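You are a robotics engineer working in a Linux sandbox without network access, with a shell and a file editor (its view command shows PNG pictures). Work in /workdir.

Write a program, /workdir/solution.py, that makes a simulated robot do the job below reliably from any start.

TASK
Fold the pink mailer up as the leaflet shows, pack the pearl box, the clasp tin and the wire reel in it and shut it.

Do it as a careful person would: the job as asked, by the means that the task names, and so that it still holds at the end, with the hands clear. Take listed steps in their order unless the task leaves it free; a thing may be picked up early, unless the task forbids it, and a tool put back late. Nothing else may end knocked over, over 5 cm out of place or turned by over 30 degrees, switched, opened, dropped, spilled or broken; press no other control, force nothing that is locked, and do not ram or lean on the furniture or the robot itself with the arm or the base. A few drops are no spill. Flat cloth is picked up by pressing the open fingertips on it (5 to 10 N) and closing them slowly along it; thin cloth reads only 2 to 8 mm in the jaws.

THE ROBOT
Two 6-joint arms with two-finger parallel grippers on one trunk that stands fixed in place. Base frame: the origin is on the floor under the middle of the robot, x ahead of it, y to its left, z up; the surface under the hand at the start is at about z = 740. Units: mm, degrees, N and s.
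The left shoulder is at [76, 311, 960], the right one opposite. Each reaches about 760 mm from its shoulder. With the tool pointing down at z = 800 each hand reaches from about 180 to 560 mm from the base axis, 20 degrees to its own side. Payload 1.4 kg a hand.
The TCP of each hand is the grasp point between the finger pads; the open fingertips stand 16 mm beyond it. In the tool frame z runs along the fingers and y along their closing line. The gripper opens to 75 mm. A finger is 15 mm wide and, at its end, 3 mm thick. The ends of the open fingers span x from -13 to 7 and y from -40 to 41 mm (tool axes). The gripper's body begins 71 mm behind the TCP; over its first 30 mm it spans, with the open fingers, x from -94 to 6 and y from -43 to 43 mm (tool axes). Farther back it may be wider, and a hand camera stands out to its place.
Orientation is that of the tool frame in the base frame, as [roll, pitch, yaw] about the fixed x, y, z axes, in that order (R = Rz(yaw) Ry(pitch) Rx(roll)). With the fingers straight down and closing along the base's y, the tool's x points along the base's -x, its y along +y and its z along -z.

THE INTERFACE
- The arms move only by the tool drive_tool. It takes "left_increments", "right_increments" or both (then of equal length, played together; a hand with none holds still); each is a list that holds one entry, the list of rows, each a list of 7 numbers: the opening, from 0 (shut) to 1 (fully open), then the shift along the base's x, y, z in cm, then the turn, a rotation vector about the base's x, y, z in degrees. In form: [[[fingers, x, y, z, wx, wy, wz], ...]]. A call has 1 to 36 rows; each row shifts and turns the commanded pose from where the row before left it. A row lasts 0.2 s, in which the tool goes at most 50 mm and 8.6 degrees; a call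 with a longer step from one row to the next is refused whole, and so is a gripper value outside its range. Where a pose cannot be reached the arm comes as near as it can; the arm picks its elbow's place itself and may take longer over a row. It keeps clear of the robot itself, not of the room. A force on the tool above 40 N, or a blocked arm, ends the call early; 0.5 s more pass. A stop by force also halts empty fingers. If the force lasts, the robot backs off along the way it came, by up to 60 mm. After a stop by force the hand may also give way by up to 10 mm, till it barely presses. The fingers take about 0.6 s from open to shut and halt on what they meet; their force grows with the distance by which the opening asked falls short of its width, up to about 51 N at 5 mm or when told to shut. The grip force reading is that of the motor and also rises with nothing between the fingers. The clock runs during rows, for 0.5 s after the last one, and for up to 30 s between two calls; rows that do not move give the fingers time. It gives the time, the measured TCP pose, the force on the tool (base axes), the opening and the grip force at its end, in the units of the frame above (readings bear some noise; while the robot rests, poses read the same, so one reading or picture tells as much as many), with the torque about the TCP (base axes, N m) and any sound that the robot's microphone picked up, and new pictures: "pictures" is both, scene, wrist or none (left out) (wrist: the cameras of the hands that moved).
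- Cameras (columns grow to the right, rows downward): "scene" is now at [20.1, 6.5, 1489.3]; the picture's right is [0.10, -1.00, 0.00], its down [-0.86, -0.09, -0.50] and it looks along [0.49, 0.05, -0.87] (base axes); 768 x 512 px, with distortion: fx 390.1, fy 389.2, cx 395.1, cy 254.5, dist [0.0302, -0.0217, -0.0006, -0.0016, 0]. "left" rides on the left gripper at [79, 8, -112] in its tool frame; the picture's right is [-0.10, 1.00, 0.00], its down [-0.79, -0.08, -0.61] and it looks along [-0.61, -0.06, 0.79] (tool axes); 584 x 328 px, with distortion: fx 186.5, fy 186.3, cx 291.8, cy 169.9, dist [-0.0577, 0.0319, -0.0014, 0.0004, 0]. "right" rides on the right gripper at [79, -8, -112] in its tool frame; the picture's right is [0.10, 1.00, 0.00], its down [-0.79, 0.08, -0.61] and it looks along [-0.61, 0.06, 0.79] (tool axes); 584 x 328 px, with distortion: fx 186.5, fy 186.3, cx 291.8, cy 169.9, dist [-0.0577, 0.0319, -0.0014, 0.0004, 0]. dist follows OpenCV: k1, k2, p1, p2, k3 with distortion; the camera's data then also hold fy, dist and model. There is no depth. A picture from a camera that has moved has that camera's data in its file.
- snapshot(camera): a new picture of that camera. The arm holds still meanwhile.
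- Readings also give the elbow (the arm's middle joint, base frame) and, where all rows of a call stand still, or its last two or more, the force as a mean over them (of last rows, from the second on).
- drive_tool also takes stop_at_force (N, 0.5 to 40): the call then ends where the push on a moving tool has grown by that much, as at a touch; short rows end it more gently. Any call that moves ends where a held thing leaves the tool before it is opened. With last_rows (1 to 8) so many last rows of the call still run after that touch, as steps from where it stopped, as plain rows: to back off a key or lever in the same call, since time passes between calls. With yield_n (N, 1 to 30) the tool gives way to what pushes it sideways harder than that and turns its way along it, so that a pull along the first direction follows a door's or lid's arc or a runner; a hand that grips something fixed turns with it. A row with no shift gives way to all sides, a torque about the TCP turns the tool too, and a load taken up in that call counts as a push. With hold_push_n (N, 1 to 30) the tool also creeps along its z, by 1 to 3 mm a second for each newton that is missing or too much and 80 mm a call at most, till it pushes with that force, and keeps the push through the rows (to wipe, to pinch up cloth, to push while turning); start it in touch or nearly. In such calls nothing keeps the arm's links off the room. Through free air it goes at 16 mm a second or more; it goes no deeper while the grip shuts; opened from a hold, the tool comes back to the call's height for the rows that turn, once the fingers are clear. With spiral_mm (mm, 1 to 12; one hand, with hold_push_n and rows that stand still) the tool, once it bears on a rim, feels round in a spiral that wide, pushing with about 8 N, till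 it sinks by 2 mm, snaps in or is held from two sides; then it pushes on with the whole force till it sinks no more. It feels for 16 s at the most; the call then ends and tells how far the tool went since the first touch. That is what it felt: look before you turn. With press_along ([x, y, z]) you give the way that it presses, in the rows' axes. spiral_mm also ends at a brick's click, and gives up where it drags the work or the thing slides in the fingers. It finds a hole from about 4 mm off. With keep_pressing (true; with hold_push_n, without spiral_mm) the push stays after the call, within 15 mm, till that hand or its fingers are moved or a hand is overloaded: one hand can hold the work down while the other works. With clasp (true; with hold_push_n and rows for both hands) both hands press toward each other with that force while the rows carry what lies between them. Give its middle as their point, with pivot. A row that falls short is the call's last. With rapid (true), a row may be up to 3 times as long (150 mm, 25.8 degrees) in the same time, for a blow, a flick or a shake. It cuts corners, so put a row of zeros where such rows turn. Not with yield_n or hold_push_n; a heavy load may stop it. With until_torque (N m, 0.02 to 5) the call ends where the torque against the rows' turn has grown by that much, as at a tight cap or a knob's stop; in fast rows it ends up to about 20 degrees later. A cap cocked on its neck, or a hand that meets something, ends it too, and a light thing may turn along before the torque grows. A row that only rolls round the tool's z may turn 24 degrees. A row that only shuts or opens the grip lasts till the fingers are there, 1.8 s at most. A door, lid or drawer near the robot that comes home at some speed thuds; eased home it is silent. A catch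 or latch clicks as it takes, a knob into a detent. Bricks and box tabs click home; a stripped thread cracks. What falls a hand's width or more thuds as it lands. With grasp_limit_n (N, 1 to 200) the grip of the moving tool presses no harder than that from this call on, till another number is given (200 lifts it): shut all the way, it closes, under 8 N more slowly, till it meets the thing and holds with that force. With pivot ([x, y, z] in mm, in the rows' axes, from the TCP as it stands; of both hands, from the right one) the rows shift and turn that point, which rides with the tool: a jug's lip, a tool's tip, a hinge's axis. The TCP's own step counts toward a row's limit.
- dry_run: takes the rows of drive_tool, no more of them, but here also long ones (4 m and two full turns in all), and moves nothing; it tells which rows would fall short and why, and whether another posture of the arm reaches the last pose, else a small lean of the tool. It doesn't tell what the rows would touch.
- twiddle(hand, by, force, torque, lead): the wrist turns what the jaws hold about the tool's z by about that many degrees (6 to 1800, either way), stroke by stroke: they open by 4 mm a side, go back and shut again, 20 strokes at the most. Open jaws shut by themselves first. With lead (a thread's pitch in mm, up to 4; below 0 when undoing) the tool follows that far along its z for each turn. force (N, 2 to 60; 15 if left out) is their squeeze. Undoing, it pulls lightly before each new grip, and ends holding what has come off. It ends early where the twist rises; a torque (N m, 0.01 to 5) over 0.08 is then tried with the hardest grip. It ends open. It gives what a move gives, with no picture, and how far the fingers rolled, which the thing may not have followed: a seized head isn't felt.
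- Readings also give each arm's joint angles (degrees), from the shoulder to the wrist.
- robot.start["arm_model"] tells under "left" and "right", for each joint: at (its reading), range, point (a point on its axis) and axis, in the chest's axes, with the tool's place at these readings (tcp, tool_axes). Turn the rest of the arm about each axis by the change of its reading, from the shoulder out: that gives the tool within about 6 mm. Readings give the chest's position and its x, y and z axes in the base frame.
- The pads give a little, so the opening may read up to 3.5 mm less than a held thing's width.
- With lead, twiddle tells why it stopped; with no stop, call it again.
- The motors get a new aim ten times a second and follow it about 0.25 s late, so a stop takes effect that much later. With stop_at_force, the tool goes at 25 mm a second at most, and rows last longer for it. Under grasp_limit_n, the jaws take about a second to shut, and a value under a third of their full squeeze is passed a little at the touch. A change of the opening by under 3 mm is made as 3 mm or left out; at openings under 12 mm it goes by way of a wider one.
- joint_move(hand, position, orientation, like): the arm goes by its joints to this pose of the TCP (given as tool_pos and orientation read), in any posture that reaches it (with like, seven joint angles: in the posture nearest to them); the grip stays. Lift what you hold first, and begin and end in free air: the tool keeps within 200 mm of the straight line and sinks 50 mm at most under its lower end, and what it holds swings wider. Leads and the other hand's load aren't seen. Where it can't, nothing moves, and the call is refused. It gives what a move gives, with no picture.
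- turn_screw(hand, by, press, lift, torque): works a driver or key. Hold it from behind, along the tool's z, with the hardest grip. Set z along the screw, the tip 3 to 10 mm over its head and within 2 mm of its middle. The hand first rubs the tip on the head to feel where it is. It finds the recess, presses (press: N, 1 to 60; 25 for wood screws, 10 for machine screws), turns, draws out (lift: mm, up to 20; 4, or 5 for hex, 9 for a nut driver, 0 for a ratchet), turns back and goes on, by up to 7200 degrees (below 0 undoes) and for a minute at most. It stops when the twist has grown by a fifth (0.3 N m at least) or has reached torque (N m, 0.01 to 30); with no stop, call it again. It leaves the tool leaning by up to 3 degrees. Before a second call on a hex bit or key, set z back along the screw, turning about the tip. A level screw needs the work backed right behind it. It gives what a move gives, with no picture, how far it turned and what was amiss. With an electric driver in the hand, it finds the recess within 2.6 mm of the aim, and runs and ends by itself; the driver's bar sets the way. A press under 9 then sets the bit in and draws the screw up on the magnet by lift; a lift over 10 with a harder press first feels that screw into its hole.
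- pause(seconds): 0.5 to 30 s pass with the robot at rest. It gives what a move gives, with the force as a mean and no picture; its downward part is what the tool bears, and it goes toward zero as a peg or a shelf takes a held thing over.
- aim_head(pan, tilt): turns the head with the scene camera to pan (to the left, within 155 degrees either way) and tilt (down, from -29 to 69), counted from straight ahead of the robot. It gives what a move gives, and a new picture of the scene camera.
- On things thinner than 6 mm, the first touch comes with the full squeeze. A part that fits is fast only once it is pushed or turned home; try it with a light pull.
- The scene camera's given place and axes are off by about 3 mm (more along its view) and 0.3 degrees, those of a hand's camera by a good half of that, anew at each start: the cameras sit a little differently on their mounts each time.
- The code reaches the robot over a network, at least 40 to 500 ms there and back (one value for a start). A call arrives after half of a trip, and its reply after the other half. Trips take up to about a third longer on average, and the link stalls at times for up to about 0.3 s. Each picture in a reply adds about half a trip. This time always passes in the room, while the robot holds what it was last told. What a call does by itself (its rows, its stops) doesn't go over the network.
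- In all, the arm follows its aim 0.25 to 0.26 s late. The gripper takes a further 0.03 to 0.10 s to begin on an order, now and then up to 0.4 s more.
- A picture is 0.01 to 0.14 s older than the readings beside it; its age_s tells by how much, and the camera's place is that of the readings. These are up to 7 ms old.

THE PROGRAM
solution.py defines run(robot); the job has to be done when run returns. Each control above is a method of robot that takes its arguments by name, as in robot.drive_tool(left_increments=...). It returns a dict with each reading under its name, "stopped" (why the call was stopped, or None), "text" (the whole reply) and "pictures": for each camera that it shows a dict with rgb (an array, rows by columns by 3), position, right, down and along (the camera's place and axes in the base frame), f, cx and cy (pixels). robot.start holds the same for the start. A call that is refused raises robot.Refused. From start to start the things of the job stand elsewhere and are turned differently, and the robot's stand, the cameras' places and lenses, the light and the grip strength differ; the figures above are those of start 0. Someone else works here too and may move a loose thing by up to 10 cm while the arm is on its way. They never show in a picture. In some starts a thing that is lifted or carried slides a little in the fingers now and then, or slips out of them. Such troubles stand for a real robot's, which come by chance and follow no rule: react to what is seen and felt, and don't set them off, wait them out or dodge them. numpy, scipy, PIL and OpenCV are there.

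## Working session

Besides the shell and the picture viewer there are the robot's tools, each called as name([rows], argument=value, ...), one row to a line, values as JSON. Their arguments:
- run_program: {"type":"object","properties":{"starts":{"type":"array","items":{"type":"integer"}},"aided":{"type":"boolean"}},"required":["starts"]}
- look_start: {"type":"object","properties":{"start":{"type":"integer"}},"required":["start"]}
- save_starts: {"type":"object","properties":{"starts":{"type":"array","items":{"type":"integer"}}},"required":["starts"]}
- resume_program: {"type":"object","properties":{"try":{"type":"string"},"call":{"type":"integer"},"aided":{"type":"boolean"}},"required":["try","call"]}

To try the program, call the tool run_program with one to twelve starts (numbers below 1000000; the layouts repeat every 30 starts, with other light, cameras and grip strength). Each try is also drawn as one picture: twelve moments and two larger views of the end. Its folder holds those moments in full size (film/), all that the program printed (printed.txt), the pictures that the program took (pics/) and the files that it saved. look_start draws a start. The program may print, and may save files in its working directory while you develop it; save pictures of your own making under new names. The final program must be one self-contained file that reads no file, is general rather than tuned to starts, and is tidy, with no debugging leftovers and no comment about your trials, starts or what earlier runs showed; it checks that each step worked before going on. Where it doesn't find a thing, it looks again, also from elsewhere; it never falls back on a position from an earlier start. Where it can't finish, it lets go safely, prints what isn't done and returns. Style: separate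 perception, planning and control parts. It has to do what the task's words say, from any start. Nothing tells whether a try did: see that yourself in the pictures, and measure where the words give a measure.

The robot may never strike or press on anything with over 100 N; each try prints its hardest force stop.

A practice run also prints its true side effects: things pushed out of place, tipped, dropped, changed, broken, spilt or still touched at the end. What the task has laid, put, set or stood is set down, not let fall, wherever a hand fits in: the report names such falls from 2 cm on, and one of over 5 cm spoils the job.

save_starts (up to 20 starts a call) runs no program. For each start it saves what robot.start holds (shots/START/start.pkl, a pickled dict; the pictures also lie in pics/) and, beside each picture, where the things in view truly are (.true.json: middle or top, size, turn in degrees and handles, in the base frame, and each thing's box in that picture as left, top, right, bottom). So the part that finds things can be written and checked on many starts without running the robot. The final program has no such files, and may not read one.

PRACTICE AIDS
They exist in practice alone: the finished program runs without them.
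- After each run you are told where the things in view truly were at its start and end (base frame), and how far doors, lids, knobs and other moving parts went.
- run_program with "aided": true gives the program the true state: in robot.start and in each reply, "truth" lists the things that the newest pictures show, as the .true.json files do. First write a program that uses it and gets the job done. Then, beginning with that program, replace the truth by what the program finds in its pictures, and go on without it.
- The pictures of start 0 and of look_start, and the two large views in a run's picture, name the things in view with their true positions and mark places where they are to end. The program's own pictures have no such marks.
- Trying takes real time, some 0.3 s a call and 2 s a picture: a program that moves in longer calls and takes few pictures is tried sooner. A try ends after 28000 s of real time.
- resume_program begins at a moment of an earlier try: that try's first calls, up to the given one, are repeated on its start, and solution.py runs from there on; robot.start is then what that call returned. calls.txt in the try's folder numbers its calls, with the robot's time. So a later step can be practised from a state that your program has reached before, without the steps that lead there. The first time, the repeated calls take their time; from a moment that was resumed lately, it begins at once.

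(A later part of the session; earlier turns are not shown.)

```bash
cd /workdir; cat src/e_planning.py
```

```text
# ======================================================================================
# Planning: goals for the fingertips, in the mailer's frame unless said otherwise
# ======================================================================================

@dataclass
class Goal:
    """Where the fingertips are to be, how far apart, and the force that they are to exert.

    The force acts at `contact`, a point in the frame of the fingertips.
    """
    pose: Pose
    gap: float = 0.0
    force: np.ndarray = field(default_factory=lambda: np.zeros(3))
    contact: np.ndarray = field(default_factory=lambda: np.zeros(3))

    def towards(self, other, share):
        return Goal(self.pose.towards(other.pose, share), other.gap,
                    self.force + share * (other.force - self.force),
                    self.contact + share * (other.contact - self.contact))

    def seen_from(self, frame):
        """This goal, given in a frame, in the coordinates that the frame is given in."""
        return replace(self, pose=frame @ self.pose, force=frame.R @ self.force)

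    def shifted(self, x=0.0, y=0.0, z=0.0):
        return Goal(self.pose.shifted(vec(x, y, z)), self.gap)

    def backed(self, distance):
        return self.shifted(*-distance * self.pose.R[:, 2])

    def opened(self, gap):
        return Goal(self.pose, gap)

    def pushing(self, force):
        return replace(self, force=force)


def slant(side, azimuth, elevation, roll=0.0):
    """Tool orientation for work on the mailer.

    The fingers point towards the lid at azimuth 0 and inward from the hand's own side at 90,
    and elevation tips them down. At roll 0 the jaws close level, with the camera underneath.
    """
    ahead = vec(-SIGN[side] * sin(azimuth), cos(azimuth), 0)
    beside = vec(-SIGN[side] * cos(azimuth), -sin(azimuth), 0)
    below = -ahead * sin(elevation) - EZ * cos(elevation)
    return tool_axes(ahead * cos(elevation) - EZ * sin(elevation), below * cos(roll) + beside * sin(roll))


def reach(side, outward, y, z, *angles):
    """A goal so far out on the hand's own side, with the tool slanted by the angles."""
    return Goal(Pose(vec(SIGN[side] * outward, y, z), slant(side, *angles)))


def bearing_down(axes, press, lean=0.1):
    """A downward force that leans a little along the fingers, so that they do not slide back."""
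    return press * (lean * unit(axes[:, 2] * vec(1, 1, 0)) - EZ)


def panel_pose(name, angles):
    return Mailer(None).folded(angles).placements()[name]


def crease_moment(name, angle, rest=0.0, set_share=0.6):
    """Moment (N mm) to hold a crease that rested at `rest` and takes a set as it is bent farther."""
    width = np.ptp(PANELS[name].outline @ PANELS[name].axis)
    return 0.026 * width * max(0, angle - max(rest, set_share * (angle - 12)))


# ---- Places to wait and to look from ------------------------------------------------

TIPPING_PLACE, WORK_PLACE, SHUTTING_PLACE = on_table(425, -25, -110), on_table(440, 0, -90), on_table(428, 0, -90)
FIRST_VIEWS = [(250, 100, 180, 35, 25, -70), (150, -40, 120, 35, 75, -80),
               (240, -100, 200, 85, 30, 95), (130, 0, 120, 105, 85, 100)]
CLOSE_VIEWS = [(130, 40, 60, 40, 70, -90), (130, 60, 100, 105, 55, 20), (200, -100, 110, 90, 30, 55),
               (150, -30, 160, 15, 25, -50), (140, -120, 120, 0, 85, 45)]


def clear_of_table(side):
    """In the robot's frame: high up and out of the scene camera's way."""
    return Goal(Pose(vec(255, -470 * SIGN[side], 985), tool_axes(-EZ, -EX)))


def gate(side):
    """In the robot's frame: beside the standing lid, with the hand camera on the box."""
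    return reach(side, 200, -50, 190, 75, 45).seen_from(WORK_PLACE)


def viewpoint(side, view):
    """In the robot's frame: a pose from which the hand camera sees the flat blank."""
    return reach(side, *view).opened(FULL_GAP).seen_from(on_table(410, 0, -90))


# ---- Sliding the blank on the table -------------------------------------------------

SLIDE_SPOTS = [(f"{side} {name}", vec(SIGN[side] * x, y, CARD)) for side in SIDES for name, x, y in
               (("front ear", 120, -88), ("back ear", 120, 88), ("lid wing", 110, 185),
                ("outer wall", 130, -20), ("outer wall", 130, 0), ("outer wall", 130, 20))]


def square_place(table):
    """Where the blank lies for lifting its front wall and side walls."""
    return on_table(max(395, table.edge + 80), 0, -90)


def lifting_place(table):
    """Where the right hand can take the lid by its wing."""
    return on_table(max(400, table.edge + 112), -85, -128)


def short_of_leaflet(mailer, frame, table):
    """The frame, drawn towards the robot as far as the mailer needs to stay clear of the leaflet."""
    return frame.shifted(-EX * max(0, mailer.placed(frame).corners()[:, 0].max() - table.leaflet + 16))


def slide_frames(mailer, target, table, share=1.0, count=6):
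    """The mailer's frames along a share of its way to a target."""
    middle, start = vec(0, 50, 0), mailer.frame
    frames = [start]
    for s in np.linspace(0, share, count)[1:]:
        R = start.towards(target, s).R
        frame = Pose((1 - s) * start.apply(middle) + s * target.apply(middle) - R @ middle, R)
        frames.append(short_of_leaflet(mailer, frame, table))
    return frames


def heading_from(model, point):
    return np.degrees(np.arctan2(point[1] - model.foot[1], point[0] - model.foot[0]))


def pointing(heading, elevation):
    ahead = vec(cos(heading), sin(heading), 0)
    return tool_axes(ahead * cos(elevation) - EZ * sin(elevation), -ahead)


def ease(model, pose):
    """How comfortably an arm takes a pose: clear of its joint limits and of the robot's trunk."""
    q = model.joints(pose)
    nearest = min(pose.apply(vec(76, 0, -127))[0], model.chain(q)[0][4][0])
    return min(model.margin(pose), q[2] - 40, (nearest - 180) / 3)


def slide_tracks(model, spots, frames, table, elevations):
    """The tracks that one hand can follow with a spot of the blank, as (elevation, poses)."""
    for spot in spots:
        points = np.array([frame.apply(spot) for frame in frames])
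        if max(table.edge + 28, 280) < points[:, 0].min() and points[:, 0].max() < table.leaflet - 90:
            for elevation in elevations:
                poses = [Pose(p, pointing(heading_from(model, points.mean(0)), elevation)) for p in points]
                if min(ease(model, pose) for pose in poses) > 12:
                    yield elevation, poses
                    break


def plan_slide(models, mailer, target, table):
    """In the robot's frame: poses of two fingertips that drag the blank as far as they can, or None."""
    poses = mailer.placements()
    spots = [spot for name, spot in SLIDE_SPOTS if poses[name].apply(spot)[2] < 3 * CARD]
    elevations = (88, 80, 72, 64) if mailer.angles["back wall"] < 65 else (56, 62, 50)
    for share in (1, 0.8, 0.65, 0.5, 0.4, 0.3, 0.2):
        frames = slide_frames(mailer, target, table, share)
        pairs = [(min(left_elevation, right_elevation) + 0.1 * min(np.linalg.norm(left[0].p - right[0].p), 300),
                  {LEFT: left, RIGHT: right})
                 for (left_elevation, left), (right_elevation, right)
                 in product(*(list(slide_tracks(models[side], spots, frames, table, elevations))
                              for side in SIDES))
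                 if min(a.p[1] - b.p[1] for a, b in zip(left, right)) > 170]
        if pairs:
            return max(pairs, key=lambda pair: pair[0])[1]
    return None


def dragging(poses, press=5.0, friction=0.7):
    """Goals that come down on the first pose and pull the card through the others."""
    ways = np.gradient([pose.p for pose in poses], axis=0)
    pulls = [press * (friction * way / max(np.linalg.norm(way), 1.5) - EZ) for way in ways]
    return [Goal(poses[0]).shifted(z=-1), Goal(poses[0], 0, -press * EZ)] + [
        Goal(pose, 0, pull) for pose, pull in zip(poses, pulls)]


# ---- Raising a flat flap ------------------------------------------------------------

class Pinch:
    """One fingertip bears on the card behind a crease, and the other swings the flap's edge up."""

    PRESS, PULL, SQUEEZE, BEHIND, SWING = 20.0, 5.0, 11, 7.0, (8, 16, 25, 34, 44)

    def __init__(self, side, name, spot, azimuth, elevation):
        self.side, self.name, self.panel = side, name, PANELS[name]
        self.span = self.panel.length + self.BEHIND
        self.gap = min(FULL_GAP, self.span + 8)
        middle = vec(*spot, 0) + self.panel.outward * (self.gap / 2 - self.BEHIND)
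        self.upright = Goal(Pose(middle, slant(side, azimuth, elevation)), self.gap)
        self.inner = EY * np.sign(self.upright.pose.R[:, 1] @ -self.panel.outward)
        self.force = bearing_down(self.upright.pose.R, self.PRESS, 0.15)

    def start(self, inward=0.0):
        """The open jaws on the table, tilted so that the outer fingertip is sure to touch it."""
        pose = self.upright.pose.shifted(-inward * self.panel.outward)
        return Goal(pose.turned(-4 * self.panel.axis, pose.p), self.gap)

    def landed(self, start):
        return replace(start, force=self.force - 0.6 * self.PULL * self.panel.outward,
                       contact=0.33 * self.inner * self.gap)

    def swung(self, landed, angle, width, load=1.0, share=1.0):
        """The jaws turned about the inner fingertip, from the pose in which they have landed."""
        R, finger = turn(self.panel.axis * angle) @ landed.R, self.inner * width / 2
        pose = Pose(landed.apply(self.inner * self.gap / 2) - R @ finger, R)
        return Goal(pose, self.panel.length - 14, load * (self.force - self.PULL * self.panel.outward), share * finger)

    def release(self, landed, width, gap):
        eased = self.swung(landed, 0.7 * self.SWING[-1], width, 0.25)
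        free = eased.opened(gap)
        return [eased, free, free.shifted(z=3), free.backed(30).shifted(z=8),
                self.upright.opened(gap).shifted(z=75)]


FRONT_PINCH = Pinch(RIGHT, "front wall", (40, -56.5), 90, 65)
WING_PINCH = Pinch(RIGHT, "right lid wing", (87, 190), 0, 50)
HEM_PINCHES = [Pinch(side, side + " inner wall", (168.1 * SIGN[side], 0), 0, 68) for side in SIDES]


# ---- Holding the base down ----------------------------------------------------------

@dataclass
class Hold:
    """A hand's hold on the mailer, and the way by which it comes and goes."""
    side: str
    goal: Goal
    way: list


def floor_hold(side, outward, y, angles, way):
    """Shut fingertips that press on the base; the way is given as offsets from them."""
    spot = reach(side, outward, y, CARD, *angles)
    return Hold(side, spot.pushing(bearing_down(spot.pose.R, 15)),
                [spot.shifted(SIGN[side] * out, back, up) for out, back, up in way + [(0, 0, 6)]])


LIFT_HOLD = floor_hold(LEFT, -15, -12, (5, 53, -85), [(0, -15, 77)])
BACK_HOLD = floor_hold(LEFT, 0, -14, (12, 35, 90), [(0, 0, 77)])
FRONT_HOLD = floor_hold(LEFT, 78, 25, (77, 51, -25), [(40, -25, 110), (5, -5, 50)])
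SIDE_HOLDS = {side: floor_hold(side, 58, -9, (14, 62, 12), [(10, -30, 110), (0, -5, 50)]) for side in SIDES}


def bracing(hold, push):
    """The holding hand's goal while the other one pushes: it takes up what friction does not."""
    level, down = push.force * vec(1, 1, 0), max(0, -push.force[2])
    size = max(np.linalg.norm(level), 1e-6)
    return hold.goal.pushing(hold.goal.force * max(0.65, 1 - down / 30)
                             - 0.8 * level * max(0, size - 0.35 * down) / size)


# ---- Back and front walls -----------------------------------------------------------

def lifting(wall, wing=None, gap=0.0, rest=None):
    """The right jaws on the lid's wing, which they bend back flat as they raise the back wall.

    They push through the lid's crease, so that only the wall's crease is bent.
    """
    wing = np.interp(wall, (0, 50, 102), (33, 12, -15)) if wing is None else wing
    poses = Mailer(None).folded({"back wall": wall, "right lid wing": wing}).placements()
    jaws = poses["right lid wing"] @ Pose(vec(121, 188, 0),
                                          tool_axes(-vec(cos(20), sin(20), 0), vec(sin(20), -cos(20), 0)))
    moment = 0 if rest is None else crease_moment("back wall", wall + 8, rest) + 25 * cos(wall)
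    return Goal(jaws, gap, poses["lid"].R[:, 2] * moment / WALL,
                jaws.inverse().apply(poses["lid"].apply(vec(50, HALF_DEPTH + WALL, 0))))


def behind_back_wall(angle, rest):
    """The fingertip on the outer face of the back wall, turned so as to meet it end on at last."""
    def at(*values):
        return np.interp(angle, (40, 62, 90, 105, 120, 135, 150), values)

    axes = slant(RIGHT, at(82, 92, 110, 119, 126, 134, 141), at(21, 21, 23, 28, 36, 46, 55), 90)
    wall = panel_pose("back wall", {"back wall": angle})
    moment = (crease_moment("back wall", angle, rest, 0.55) + 25 * cos(angle) * (angle > rest)
              + 18 * max(0, angle - 140))
    return Goal(Pose(wall.apply(vec(70, HALF_DEPTH + 55, -4)), axes), 0, wall.R[:, 2] * moment / 55)


def way_behind_back_wall(angle):
    """From the side, through the notch between the ear and the lid's wing."""
    wall, goal = panel_pose("back wall", {"back wall": angle}), behind_back_wall(min(angle, 72), angle)
    return [Goal(Pose(wall.apply(vec(outward, HALF_DEPTH + radius, -behind)), goal.pose.R))
            for outward, radius, behind in ((185, 80, 12), (125, 70, 21), (70, 55, 17))]


def on_front_edge(angle, rest):
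    """The finger's flank under the edge of the front wall, which clings to it as it goes up."""
    wall = panel_pose("front wall", {"front wall": angle})
    edge = wall.apply(vec(-32, -HALF_DEPTH - WALL, -1.5))
    force = (np.interp(angle, (35, 60), (1.5, 0)) * EY
             + wall.R[:, 2] * crease_moment("front wall", angle, rest) / WALL)
    return Goal(Pose(edge + vec(0, 1, -min(14, edge[2] - 7.5)), slant(RIGHT, 52, 47, -62)), 0,
                force - 0.25 * force[1] * EX)


def under_front_wall(angle, rest):
    """The fingertip on the outer face of the front wall, turned so as to meet it end on."""
    def at(*values):
        return np.interp(angle, (45, 75, 100, 150), values)

    wall = panel_pose("front wall", {"front wall": angle})
    point = wall.apply(vec(-33, -HALF_DEPTH - at(44, 48, 50, 50), -at(13, 6, 3, 3)))
    axes = slant(RIGHT, at(45, 32, 28, 28), at(38, 29, 26, 38), at(0, 10, 20, 35))
    force = wall.R[:, 2] * (crease_moment("front wall", angle, rest) + 25 * max(0, angle - 137)) / 50
    return Goal(Pose(point, axes), 0, force - 0.25 * force[1] * EX)


def behind_ear(side, end, wall, angle, rest=0.0):
    name, stages = f"{side} {end} ear", (0, 45, 90, 120, 152)
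    first, last = {BACK: (vec(88, 36, 60), vec(12, 42, 10)), FRONT: (vec(35, 42, -15), vec(88, 46, 5))}[end]
    ear = panel_pose(name, {end + " wall": wall, name: angle})
    height = np.interp(angle, stages, (10, 15, 24, 17, 10))
    force = ear.R[:, 2] * crease_moment(name, angle, rest) / 43
    force[2] += 0 if rest else np.interp(angle, stages, (0, 0.4, 0, -1.2, -1.8))
    return Goal(Pose(ear.apply(vec(SIGN[side] * 138, END_SIGN[end] * (HALF_DEPTH + height), -5)),
                     slant(side, *first + (last - first) * np.clip(angle / 152, 0, 1))), 0, force)


def righting(side, end, angle):
    """A fingertip on the front wall, or a finger's flank round the corner of the back wall."""
    outward, angles, past = {BACK: (96, (62, 21, 90), 11), FRONT: (70, (35, 48, -10), 0)}[end]
    wall, axes = panel_pose(end + " wall", {end + " wall": angle}), slant(side, *angles)
    point = wall.apply(vec(SIGN[side] * outward, END_SIGN[end] * (HALF_DEPTH + 47), -5.5))
    return Goal(Pose(point + past * axes[:, 2], axes), 0, wall.R[:, 2] * 0.8 * (angle > 85))


def before_wing(side, angle):
    """A fingertip on the inner face of a wing of the standing lid."""
    wing = panel_pose(side + " lid wing", {"back wall": 87, side + " lid wing": angle})
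    return Goal(Pose(wing.apply(vec(SIGN[side] * 127, 181.5, 5)), slant(side, 35, 40)))


# ---- Side walls ---------------------------------------------------------------------

# Outer wall's angle, angle of the two creases beyond it, the inner fingertip's distance from
# the last crease, gap, elevation, lean towards the lid, and the force outward and upward.
ROLL_STAGES = np.array([
    (8, 24, 45, 0, 30, 0, 0, 0.4), (30, 37, 43, 0, 28, 0, -0.5, 0.2), (50, 44, 38, 0, 24, 4, -0.8, 0),
    (53, 46, 36, 15, 23, 5, -0.8, 0), (55, 48, 36, 30, 22, 6, -0.8, 0), (58, 51, 36, 45, 21, 7, -0.9, 0),
    (60, 54, 37, 58, 20, 8, -1, -0.3), (70, 75, 39, 58, 32, 18, -1.2, -1), (78, 100, 42, 54, 60, 30, -1.2, -1.5),
    (85, 125, 44, 48, 81, 30, -1.5, -2), (88, 138, 46, 42, 86, 30, -1.8, -2.3), (89, 150, 48, 35, 89, 30, -2, -2.5),
    (90, 155, 51, 33, 90, 30, -2, -3.5)])


def rolling(side, outer, bend, distance, gap, elevation, lean, outward, upward):
    """The jaws astride a side wall as it is rolled over its ears."""
    s, top = SIGN[side], max(0, bend - 18 * max(0, 1 - bend / 70)) / 2
    inner = panel_pose(side + " inner wall",
                       {side + " outer wall": outer, side + " wall top": top, side + " inner wall": bend - top})
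    axes = turn(EX * lean) @ slant(side, np.interp(elevation, (30, 70), (78, 90)), elevation, 90)
    across = axes[:, 1] * np.sign(axes[:, 1] @ vec(-s * sin(elevation), 0, cos(elevation)))
    point = inner.apply(vec(s * (168.1 + distance), -8, -CARD / 2))
    return Goal(Pose(point - across * gap / 2, axes), gap, vec(s * outward, 0, upward))


def rolled(side, gap):
    return rolling(side, 90, 180, 48, 10, 90, 30, 0, 0).opened(gap)


def plan_roll(side, outer, bend):
    """The way to a side wall that stands at these angles, and the goals that roll it up from there."""
    if outer + bend < 110:
        way = [reach(side, outward, -8, z, 78, 30, 90) for outward, z in ((255, 70), (245, 8))]
        goals = [reach(side, 217, -8, 8, 78, 30, 90)] + [rolling(side, *stage) for stage in ROLL_STAGES]
    else:
        totals, total = ROLL_STAGES[:, :2].sum(1), max(152, outer + bend - 25)
        distance, gap, elevation, lean = (np.interp(total, totals, column) for column in ROLL_STAGES.T[2:6])
        entry = rolling(side, outer, bend - 25, distance, gap + 8, elevation, lean, 0, 0)
        way = [entry.backed(65), entry]
        goals = [rolling(side, *stage) for stage in ROLL_STAGES[totals > min(total + 8, totals[-2])]]
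    return way, goals


def on_wall_top(side, down=0.0):
    return reach(side, 92, -5, 68, 78, 30, 90).pushing(-down * EZ)


def locked_side(side):
    return {f"{side} {name}": angle for name, angle in
            (("back ear", 90), ("front ear", 90), ("outer wall", 90), ("wall top", 81), ("inner wall", 98))}


# ---- The lid ------------------------------------------------------------------------

TRAY = {"back wall": 88, "front wall": 88, **locked_side(LEFT), **locked_side(RIGHT)}


def lid_lean(mailer):
    """How far the lid is lowered, as if the back wall stood as it does in TRAY."""
    return mailer.angles["lid"] + mailer.angles["back wall"] - TRAY["back wall"]


def lid_poses(lean, tuck=0.0, wing=88.0):
    angles = {"lid": lean, "tuck": tuck, "left lid wing": wing, "right lid wing": wing}
    return Mailer(None).folded({**TRAY, **angles}).placements()


def front_wall_grip(side, gap=0.0):
    return reach(side, 38, -57, 40, 90, 55).opened(gap)


def curling(lean, tuck, gap=0.0, loaded=False):
    """The right jaws on the tuck's corner."""
    poses = lid_poses(lean, tuck)
    lid = poses["lid"]
    jaws = poses["tuck"] @ Pose(vec(62, 267, 0), tool_axes(-vec(sin(68), cos(68), 0), vec(-cos(68), sin(68), 0)))
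    moment = 4.3 * (tuck - 0.6 * max(0, tuck - 12)) - 4.5 * (lean + 0.6 * max(0, -lean - 12))
    return Goal(jaws, gap, -lid.R[:, 2] * moment / 109.5 * loaded, jaws.inverse().apply(lid.apply(vec(10, 229, 0))))


def wing_grip(side, wing, lean, gap=0.0, down=0.0):
    s = SIGN[side]
    jaws = Pose(vec(s * 127, 193.5, 0), tool_axes(vec(-s, -1, 0), vec(s, -1, 0)))
    return Goal(lid_poses(lean, wing=wing)[side + " lid wing"] @ jaws, gap, -down * EZ)


def on_ridge(lean, tuck, down=0.0):
    """The right fingertips on the tuck, just beyond its crease."""
    point = lid_poses(lean, tuck)["tuck"].apply(vec(15, 237, -CARD / 2))
    return Goal(Pose(point + 3 * EZ, slant(RIGHT, 85, 56)), 0, -down * EZ)


def astride_ridge(lean, tuck, down=0.0, wide=False):
    """The right jaws across the tuck's crease, one on the tuck and one on the lid."""
    poses = lid_poses(lean, tuck)
    front = poses["tuck"].apply(vec(10, 270, -CARD / 2))
    span = poses["lid"].apply(vec(10, 173, -CARD / 2)) - front
    gap, tilt = (74, -10) if wide else (np.linalg.norm(span), np.degrees(np.arctan2(span[2], span[1])))
    axes = turn(EX * tilt) @ slant(RIGHT, 90, 60)
    return Goal(Pose(front + vec(0, cos(tilt), sin(tilt)) * gap / 2 - 2 * axes[:, 2], axes), gap, -down * EZ)


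def tucking(lean, tuck):
    """The jaws curl the tuck in behind the front wall while they lower the lid."""
    high = min(lean + 3, 56)
    return [astride_ridge(lean + 3, tuck + 10, 1, True), astride_ridge(max(high, 44), 86, 2, True)] + [
        astride_ridge(max(high, angle), *stage) for angle, *stage in
        ((48, 94, 2.5), (50, 106, 3.5), (51, 120, 4), (59, 120, 4), (68, 117, 4.5))]


def off_tuck(lean, down=0.0):
    """One of the open jaws keeps the lid down, and the other has let the tuck spring to the front wall."""
    axes, gap = turn(EX * 7) @ slant(RIGHT, 90, 60), 72
    spot = lid_poses(lean)["lid"].apply(vec(10, 173, -CARD / 2))
    return Goal(Pose(spot - vec(0, cos(7), sin(7)) * gap / 2 - 2 * axes[:, 2], axes), gap, -down * EZ)


def on_lid(lean, down=0.0):
    point = lid_poses(lean)["lid"].apply(vec(0, 211.5, -CARD / 2))
    return Goal(Pose(point + 3 * EZ, slant(RIGHT, 70, 68)), 0, -down * EZ)


# ---- The things to be packed --------------------------------------------------------

OPEN_GAP = 68.0


@dataclass
class Grasp:
    """In the robot's frame: a way to take an item, and how awkward it is."""
    pose: Pose
    elevation: float
    cost: float


def around_item(spot, axes, floor):
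    """The fingertips' pose when the jaws are round the middle of an item."""
    return Pose(vec(spot[0], spot[1], floor + ITEM_HEIGHT / 2) + 5 * axes[:, 2], axes)


def packing_elevation(item):
    return 74 if item.round else 57


def plan_grasp(model, item, elevations=(90, 82, 74, 66, 57, 50, 45), leans=(0, -6, 6, -12, 12)):
    """The easiest grasp of an item as it lies, or None. The jaws square up a box that is askew."""
    if item.round:
        turns = [(heading_from(model, item.pose.p) + by, 0.05 * abs(by)) for by in range(-90, 91, 30)]
    else:
        turns = [(yaw_of(item.pose) + end + by, 0.9 * abs(by)) for end in (0, 180) for by in range(-24, 25, 12)]
    grasps = []
    for (heading, cost), elevation, lean in product(turns, elevations, leans):
        axes = turn(lean * vec(cos(heading), sin(heading), 0)) @ pointing(heading, elevation)
        pose = around_item(item.pose.p, axes, TABLE_Z + 0.45 * abs(lean))
        room = 8 + min(ease(model, pose), ease(model, pose.shifted(60 * EZ)))
        if room > 0:
            cost += 2 * abs(lean) + 0.1 * abs(elevation - 70) + 2 * max(0, 15 - room)
            grasps.append(Grasp(pose, elevation, cost))
    return min(grasps, key=lambda grasp: grasp.cost, default=None)


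def plan_packing_grasp(model, item):
    """A grasp that leaves the item level when the hand reaches into the box."""
    return plan_grasp(model, item, [packing_elevation(item)], [0])


def packing_hands(items):
    """The round things go to one end of the box each, and the other one between them."""
    round_ones = sorted((item for item in items if item.round), key=lambda item: -item.pose.p[1])
    return {**{item.name: LEFT if item.pose.p[1] > 0 else RIGHT for item in items},
            **{item.name: side for item, side in zip(round_ones, SIDES)}}


def packing_way(side, item):
    """The way into the box, past the standing lid, down to the item's place."""
    if item.round:
        axes = turn(EX * 11) @ slant(side, 90, packing_elevation(item))
        place = around_item((SIGN[side] * (item.width / 2 + 29), 2), axes, CARD + 4.4)
    else:
        place = around_item((0, 5), slant(side, 0, packing_elevation(item)), CARD)
    return [Goal(place).shifted(SIGN[side] * outward - place.p[0] * (outward > 0), y, z) for outward, y, z in
            ((250, -40, 60), (160, -35, 85), (0, -25, 85), (0, -6, 55), (0, 0, 18), (0, 0, 1))]


def working_area(mailer, table):
    """In the robot's frame: the part of the table that the mailer or a hand will sweep."""
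    frames = slide_frames(mailer, square_place(table), table, count=16) + [lifting_place(table), WORK_PLACE]
    points = [mailer.placed(frame).corners() for frame in frames]
    points.append(WORK_PLACE.apply(list(product((-365, 365), (-150, 110), [0]))))
    return cv2.convexHull(np.vstack(points)[:, :2].astype(np.float32))


def room_from(area, point):
    return -cv2.pointPolygonTest(area, (float(point[0]), float(point[1])), True)


def plan_parking(model, item, others, area, table):
    """In the robot's frame: the best spot outside the working area to set an item down, or None."""
    spots = []
    for spot in table_grid(np.arange(280, 620, 20.0), np.arange(-560, 561, 20.0)).reshape(-1, 3):
        room = min([room_from(area, spot) - 55] + [np.linalg.norm(spot - other.pose.p) - 95 for other in others])
        if room > 0 and table.holds(spot, 45):
            pose = around_item(spot, pointing(heading_from(model, spot), packing_elevation(item)), TABLE_Z)
            comfort = min(ease(model, pose), ease(model, pose.shifted(60 * EZ)))
            if comfort > 4:
                spots.append((np.linalg.norm(spot - item.pose.p) - 8 * min(comfort, 16) - min(room, 25), spot))
    return min(spots, key=lambda entry: entry[0])[1] if spots else None
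```

```bash
cd /workdir; cat src/f_control.py; cat src/c_mailer.py
```

```text
# ======================================================================================
# Control
# ======================================================================================

class Hand:
    """State of one arm: what it was last told and what it last read."""

    MOST_LAG, MOST_TWIST = 90.0, 17.0    # aimed farther off than this, an arm counts as blocked

    def __init__(self, side, reply):
        self.side = side
        self.model = ArmModel(side)
        self.read(reply)
        self.aim, self.trim = self.q.copy(), np.zeros(6)
        self.goal = Goal(self.tip, self.gap)

    def read(self, reply):
        orientation = Rotation.from_euler("xyz", reply[self.side + "_orientation"], degrees=True)
        self.tcp = Pose(vec(*reply[self.side + "_tool_pos"]), orientation.as_matrix())
        self.q = self.model.read_joints(self.tcp)
        self.gap = min(reply[self.side + "_finger_gap"], FULL_GAP)
        self.force = -vec(*reply[self.side + "_force"])
        self.torque = -1000 * vec(*reply[self.side + "_wrist_torque"])

    @property
    def tip(self):
        return self.model.tip(self.q - UNSEEN_FLEX * (self.aim - self.q))

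    def forget_aim(self, loaded=False):
        """After a stop the arm is aimed where it stands; after falling short, where its load shows."""
        slopes = self.model.jacobian(self.q, self.tcp.p)
        wind_up = (np.degrees(slopes[:3].T @ self.force) + slopes[3:].T @ self.torque) / JOINT_STIFFNESS
        self.aim, self.trim = self.q + wind_up * loaded, np.zeros(6)
        self.goal = Goal(self.tip, self.goal.gap)

    def strain(self, q, aim):
        """The lag of an arm at q behind an aim, as a share of what is allowed."""
        lag = self.model.read_tcp(q).inverse() @ self.model.read_tcp(aim)
        return max(np.linalg.norm(lag.p) / self.MOST_LAG, np.linalg.norm(turn_vector(lag.R)) / self.MOST_TWIST)

    def aim_for(self, goal):
        q = self.model.joints(goal.pose)
        wind_up = (1 + UNSEEN_FLEX) * self.model.wind_up(q, goal.force, goal.pose.apply(goal.contact))
        return np.clip(q + wind_up / max(1.0, self.strain(q, q + wind_up)), JOINT_LOW + 2, JOINT_HIGH - 2)


class Motion:
    """Moves the two soft arms along goals for their true fingertips."""

    ROW_TIME, MAX_ROWS = 0.2, 36

    def __init__(self, robot):
        self.robot = robot
        self.hands = {side: Hand(side, robot.start) for side in SIDES}
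        self.reply, self.clicks = robot.start, 0

    def __getitem__(self, side):
        return self.hands[side]

    def _rows(self, hand, aims):
        """Rows of drive_tool that lead through these (joint aim, gap) pairs."""
        rows, before = [], hand.model.read_tcp(hand.aim)
        for q, gap in aims:
            after = hand.model.read_tcp(q)
            shift, spin = after.p - before.p, turn_vector(after.R @ before.R.T)
            parts = int(max(np.linalg.norm(shift) / 48, np.linalg.norm(spin) / 8.4)) + 1
            rows += [[float(v) for v in (gap / FULL_GAP, *shift / parts / 10, *spin / parts)]] * parts
            before = after
        return rows

    def _read(self):
        for hand in self.hands.values():
            hand.read(self.reply)
        self.clicks += (self.reply.get("heard") or "").count("click")

    def wait(self, seconds):
        self.reply = self.robot.pause(seconds=seconds)
        self._read()

    def _play(self, aims, rest=0, **options):
        rows = {side: self._rows(self[side], aims[side]) for side in aims}
        count = max(len(r) for r in rows.values()) + rest
        for side, r in rows.items():
            r += [[r[-1][0]] + [0.0] * 6] * (count - len(r))
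            self[side].aim = aims[side][-1][0]
        for first in range(0, count, self.MAX_ROWS):
            self.reply = self.robot.drive_tool(
                **{side + "_increments": [r[first:first + self.MAX_ROWS]] for side, r in rows.items()},
                **options)
            self._read()
            stopped = self.reply["stopped"]
            if stopped and "left the tool" in stopped:
                return self._go_on(aims, first + int(re.search(r"\d+", stopped)[0]), rest, **options)
            halted = [side for side in SIDES if stopped or side + " hand out of reach" in self.reply["text"]]
            for side in halted:
                self[side].forget_aim(loaded=not stopped)
            if halted:
                raise Setback(stopped or "a pose is out of reach")

    def _go_on(self, aims, done, rest, **options):
        """Card that springs away from the fingers stops the robot; this takes up the rest of the way."""
        remaining = {}
        for side, hand in self.hands.items():
            path = aims.get(side, [(hand.aim, hand.goal.gap)])
            remaining[side], hand.aim = path[min(done, len(path) - 1):], hand.q
        self._play(remaining, rest, **options)

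    def move(self, paths, speed=120.0, rest=0, keep_trim=False, **options):
        """Leads the hands along straight lines through lists of goals, in step with each other."""
        aims = {side: [] for side in paths}
        for index in range(max(len(goals) for goals in paths.values())):
            legs = {side: (self[side].goal, goals[min(index, len(goals) - 1)])
                    for side, goals in paths.items()}
            length = max(max(np.linalg.norm(b.pose.p - a.pose.p),
                             3 * np.linalg.norm(turn_vector(b.pose.R @ a.pose.R.T)),
                             3 * np.linalg.norm(b.force - a.force)) for a, b in legs.values())
            count = int(length / (speed * self.ROW_TIME)) + 1
            for side, (a, b) in legs.items():
                aims[side] += [(self[side].aim_for(a.towards(b, (k + 1) / count)), b.gap)
                               for k in range(count)]
                self[side].goal = b
        for side, path in aims.items():
            hand, old_trim = self[side], self[side].trim
            if not keep_trim:
                last_leg = path[-1][0] - (path[-3][0] if len(path) > 2 else hand.aim - old_trim)
                hand.trim = JOINT_FRICTION * np.tanh(last_leg / 0.5)
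            aims[side] = [(q + old_trim + (hand.trim - old_trim) * (k + 1) / len(path), gap)
                          for k, (q, gap) in enumerate(path)]
        self._play(aims, rest, **options)

    def travel(self, goals, **options):
        """Takes the hands through free air to one goal each, joint by joint."""
        for _ in range(3):
            self._swing(goals, **options)
            astray = [side for side in goals if np.abs(self[side].aim - self[side].q).max() > 1.2]
            for side in astray:
                self[side].forget_aim()
            if not astray:
                return

    def _swing(self, goals, **options):
        ends = {side: self[side].aim_for(goal) for side, goal in goals.items()}
        count = int(max(np.linalg.norm((ends[side] - self[side].aim) * vec(1.4, 1.4, 1.3, 1.2, 1, 1))
                        for side in goals) / 7) + 2
        shares = np.linspace(0, 1, count + 1)[1:]
        shares = (shares + shares ** 2 * (3 - 2 * shares)) / 2
        aims = {}
        for side, goal in goals.items():
            hand, way = self[side], ends[side] - self[side].aim
            hand.goal, hand.trim = goal, JOINT_FRICTION * np.tanh(way / 0.5)
            aims[side] = [(hand.aim + s * (way + hand.trim), goal.gap) for s in shares]
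        self._play(aims, **options)

    def settle(self, *sides, tolerance=1.2, tries=3, ignore=None):
        """Trims the aims till the fingertips are at their goals, but for the direction `ignore`."""
        for _ in range(tries):
            aims = {}
            for side in sides:
                hand = self[side]
                tip, goal = hand.tip, hand.goal.pose
                miss, twist = goal.p - tip.p, turn_vector(goal.R @ tip.R.T)
                if ignore is not None:
                    miss = miss - ignore * (miss @ ignore)
                step = hand.model.joints(Pose(tip.p + miss, goal.R)) - hand.model.joints(tip)
                step /= max(1.0, np.abs(step).max() / 4)
                if (max(np.linalg.norm(miss), np.linalg.norm(twist)) > tolerance
                        and hand.strain(hand.q, hand.aim + step) < 1.06):
                    hand.trim = hand.trim + step
                    aims[side] = [(hand.aim + step / 2, hand.goal.gap), (hand.aim + step, hand.goal.gap)]
            if not aims:
                return
            self._play(aims)

    def land(self, side, goal):
        """Goes the last bit from where the hand truly is, making up for its sag."""
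        hand = self[side]
        hand.goal = replace(hand.goal, pose=hand.tip)
        hand.trim = hand.aim - hand.aim_for(hand.goal)
        self.move({side: [goal]}, speed=30, keep_trim=True)

    def set_gap(self, gaps, limit=None):
        """Opens or shuts the fingers where the hands stand, and waits for them."""
        for side, gap in gaps.items():
            self[side].goal = replace(self[side].goal, gap=gap)
        options = {} if limit is None else {"grasp_limit_n": limit}
        self._play({side: [(self[side].aim, gap)] for side, gap in gaps.items()}, rest=3, **options)


class Hands:
    """Both hands at work on the mailer, with goals given in its frame."""

    STUCK = 22.0

    def __init__(self, motion):
        self.motion, self.frame, self.hold = motion, WORK_PLACE, None

    def tip(self, side):
        return self.frame.inverse() @ self.motion[side].tip

    def move_both(self, paths, **options):
        self.motion.move({side: [goal.seen_from(self.frame) for goal in goals]
                          for side, goals in paths.items()}, **options)

    def move(self, side, goals, **options):
        self.move_both({side: goals}, **options)

    def travel(self, goals):
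        self.motion.travel({side: goal.seen_from(self.frame) for side, goal in goals.items()})

    def approach(self, side, way, tolerance=2.0):
        """Travels to the first goal of a way and follows the rest of it."""
        self.travel({side: way[0]})
        self.move(side, way[1:])
        self.motion.settle(side, tolerance=tolerance)

    def rest(self, place, sides=SIDES):
        """Takes to their resting places those hands that are not there yet."""
        goals = {side: place(side).opened(self.motion[side].goal.gap) for side in sides
                 if np.linalg.norm(self.motion[side].tip.p - place(side).pose.p) > 20}
        if goals:
            self.motion.travel(goals)

    def bear_on(self, side, goal):
        """Touches down gently before it presses with the goal's force."""
        self.move(side, [goal.pushing(2 * unit(goal.force))], speed=30, keep_trim=True)
        self.move(side, [goal], speed=70, keep_trim=True)

    def press_down(self, hold):
        """Lands the hand that hovers at the start of the hold's way."""
        self.move(hold.side, hold.way[1:])
        self.motion.settle(hold.side, tolerance=2)
        self.hold = hold
        self.bear_on(hold.side, hold.goal)

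    def push(self, goals, **options):
        """Moves the free hand, with the holding one braced against its force, unless it sticks."""
        holder, side = self.hold.side, OTHER[self.hold.side]
        for part in np.array_split(goals, (len(goals) + 2) // 3):
            self.move_both({side: part, holder: [bracing(self.hold, goal) for goal in part]}, **options)
            if np.linalg.norm(self.tip(side).p - part[-1].pose.p) > self.STUCK:
                raise Setback("the card does not give way")

    def let_go(self):
        hold, self.hold = self.hold, None
        slack = Goal(Pose(self.tip(hold.side).p, hold.goal.pose.R))
        self.move(hold.side, [slack, slack.opened(hold.way[-1].gap)], speed=100, rest=2)
        self.move(hold.side, hold.way[::-1], speed=100)

    def withdraw(self):
        """After a setback: eases off, draws the hands back the way that they point, and rests them."""
        holder = self.hold and self.hold.side
        for side in sorted(SIDES, key=lambda s: s == holder):
            hand = self.motion[side]
            slack = Goal(hand.tip, min(FULL_GAP, hand.gap + 14) * (hand.gap > 1))
            with suppress(Setback):
                if side == holder:
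                    self.let_go()
                elif np.linalg.norm(slack.pose.p - self.frame.p) < 400:
                    self.motion.move({side: [slack]}, rest=2)
                    self.motion.move({side: [slack.backed(25).shifted(z=5), slack.backed(75).shifted(z=30)]})
            with suppress(Setback):
                self.rest(gate, [side])


# ======================================================================================
# Model of the mailer
# ======================================================================================

CARD = 3.0
HALF_WIDTH, HALF_DEPTH, WALL = 98.2, 56.5, 63.0
HEM, TABS = ("outer wall", "wall top", "inner wall"), 2    # of each side wall
FRONT, BACK = "front", "back"
END_SIGN = {FRONT: -1, BACK: 1}


@dataclass
class Panel:
    """A panel of the flat blank: it hangs on its parent by a crease and reaches outward from it."""
    parent: str
    crease: np.ndarray
    outward: np.ndarray
    outline: np.ndarray

    @property
    def axis(self):
        return vec(self.outward[1], -self.outward[0], 0)

    @property
    def length(self):
        return ((self.outline - self.crease) @ self.outward).max()


def blank_panels():
    def panel(parent, crease, outward, outline):
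        return Panel(parent, vec(*crease, 0), outward, np.array([(x, y, 0.0) for x, y in outline]))

    def mirrored(half):
        return half + [(-x, y) for x, y in half[::-1]]

    notch = [(11.5 * sin(a), -119.5 + 11.5 * cos(a)) for a in (12, 38, 64, 90)]
    corner = [(60 + 22 * cos(a), 264 + 22 * sin(a)) for a in np.linspace(0, 90, 5)]
    ear = [(95, 59.5), (146.8, 59.5), (146.8, 102), (121, 117), (95, 117.8)]
    panels = {
        "base": panel(None, (0, 0), EY, mirrored([(98.2, -56.5), (98.2, 56.5)])),
        "front wall": panel("base", (0, -56.5), -EY, mirrored(notch + [(95, -119.5), (95, -56.5)])),
        "back wall": panel("base", (0, 56.5), EY, mirrored([(95, 56.5), (95, 119.5)])),
        "lid": panel("back wall", (0, 119.5), EY, mirrored([(87, 119.5), (87, 229)])),
        "tuck": panel("lid", (0, 229), EY, mirrored([(81, 229)] + corner))}
    for side, sign in SIGN.items():
        for name, parent, crease, outline in (
                ("front ear", "front wall", (95, -88), [(x, -y) for x, y in ear[::-1]]),
                ("back ear", "back wall", (95, 88), ear),
                ("outer wall", "base", (98.2, 0),
                 [(98.2, -58.2), (161.2, -58.2), (161.2, 58.2), (98.2, 58.2)]),
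                ("wall top", side + " outer wall", (161.2, 0),
                 [(161.2, -55.5), (168.1, -54.6), (168.1, 54.6), (161.2, 55.5)]),
                ("inner wall", side + " wall top", (168.1, 0),
                 [(168.1, -54.6), (229.7, -52), (229.7, 52), (168.1, 54.6)]),
                ("lid wing", "lid", (87, 190),
                 [(87, 122), (97, 124.5), (107, 130.3), (118, 140), (130, 154.5), (139.3, 170),
                  (139.3, 205.5), (87, 224)])):
            panels[f"{side} {name}"] = panel(parent, (sign * crease[0], crease[1]), sign * EX,
                                             [(sign * x, y) for x, y in outline[::sign]])
    return panels


PANELS = blank_panels()
CREASES = [name for name in PANELS if name != "base"]


@dataclass
class Mailer:
    """Where the mailer lies and how far each crease is folded."""
    frame: Pose
    angles: dict = field(default_factory=lambda: dict.fromkeys(CREASES, 0.0))

    def folded(self, angles):
        return Mailer(self.frame, {**self.angles, **angles})

    def placed(self, frame):
        return Mailer(frame, self.angles)

    def placements(self):
        """For each panel, the pose that takes its middle plane from the blank to the mailer's frame."""
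        poses = {"base": Pose(EZ * CARD / 2)}
        for name in CREASES:
            panel = PANELS[name]
            fold = Pose(np.zeros(3)).turned(panel.axis * self.angles[name], panel.crease)
            poses[name] = poses[panel.parent] @ fold
        return poses

    def corners(self):
        return self.frame.apply(np.vstack([pose.apply(PANELS[name].outline)
                                           for name, pose in self.placements().items()]))


ITEM_HEIGHT = 16.0


@dataclass
class Item:
    """A thing to be packed, the width at which it is gripped, and where it lies.

    Its colour reaches from its top down to the height `coloured_from`.
    """
    name: str
    footprint: np.ndarray
    width: float
    round: bool
    coloured_from: float
    pose: Pose = None

    def corners(self, pose=None):
        return (pose or self.pose).apply(np.vstack([self.footprint + EZ * z
                                                    for z in (self.coloured_from, ITEM_HEIGHT)]))


def things_to_pack():
    circle = np.array([(cos(a), sin(a), 0) for a in range(0, 360, 20)])
    return [Item("pearl box", np.array(list(product((-35, 35), (-23, 23), [0.0]))), 46, False, 3),
            Item("clasp tin", 22 * circle, 44, True, 6), Item("wire reel", 24 * circle, 48, True, 13)]
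```

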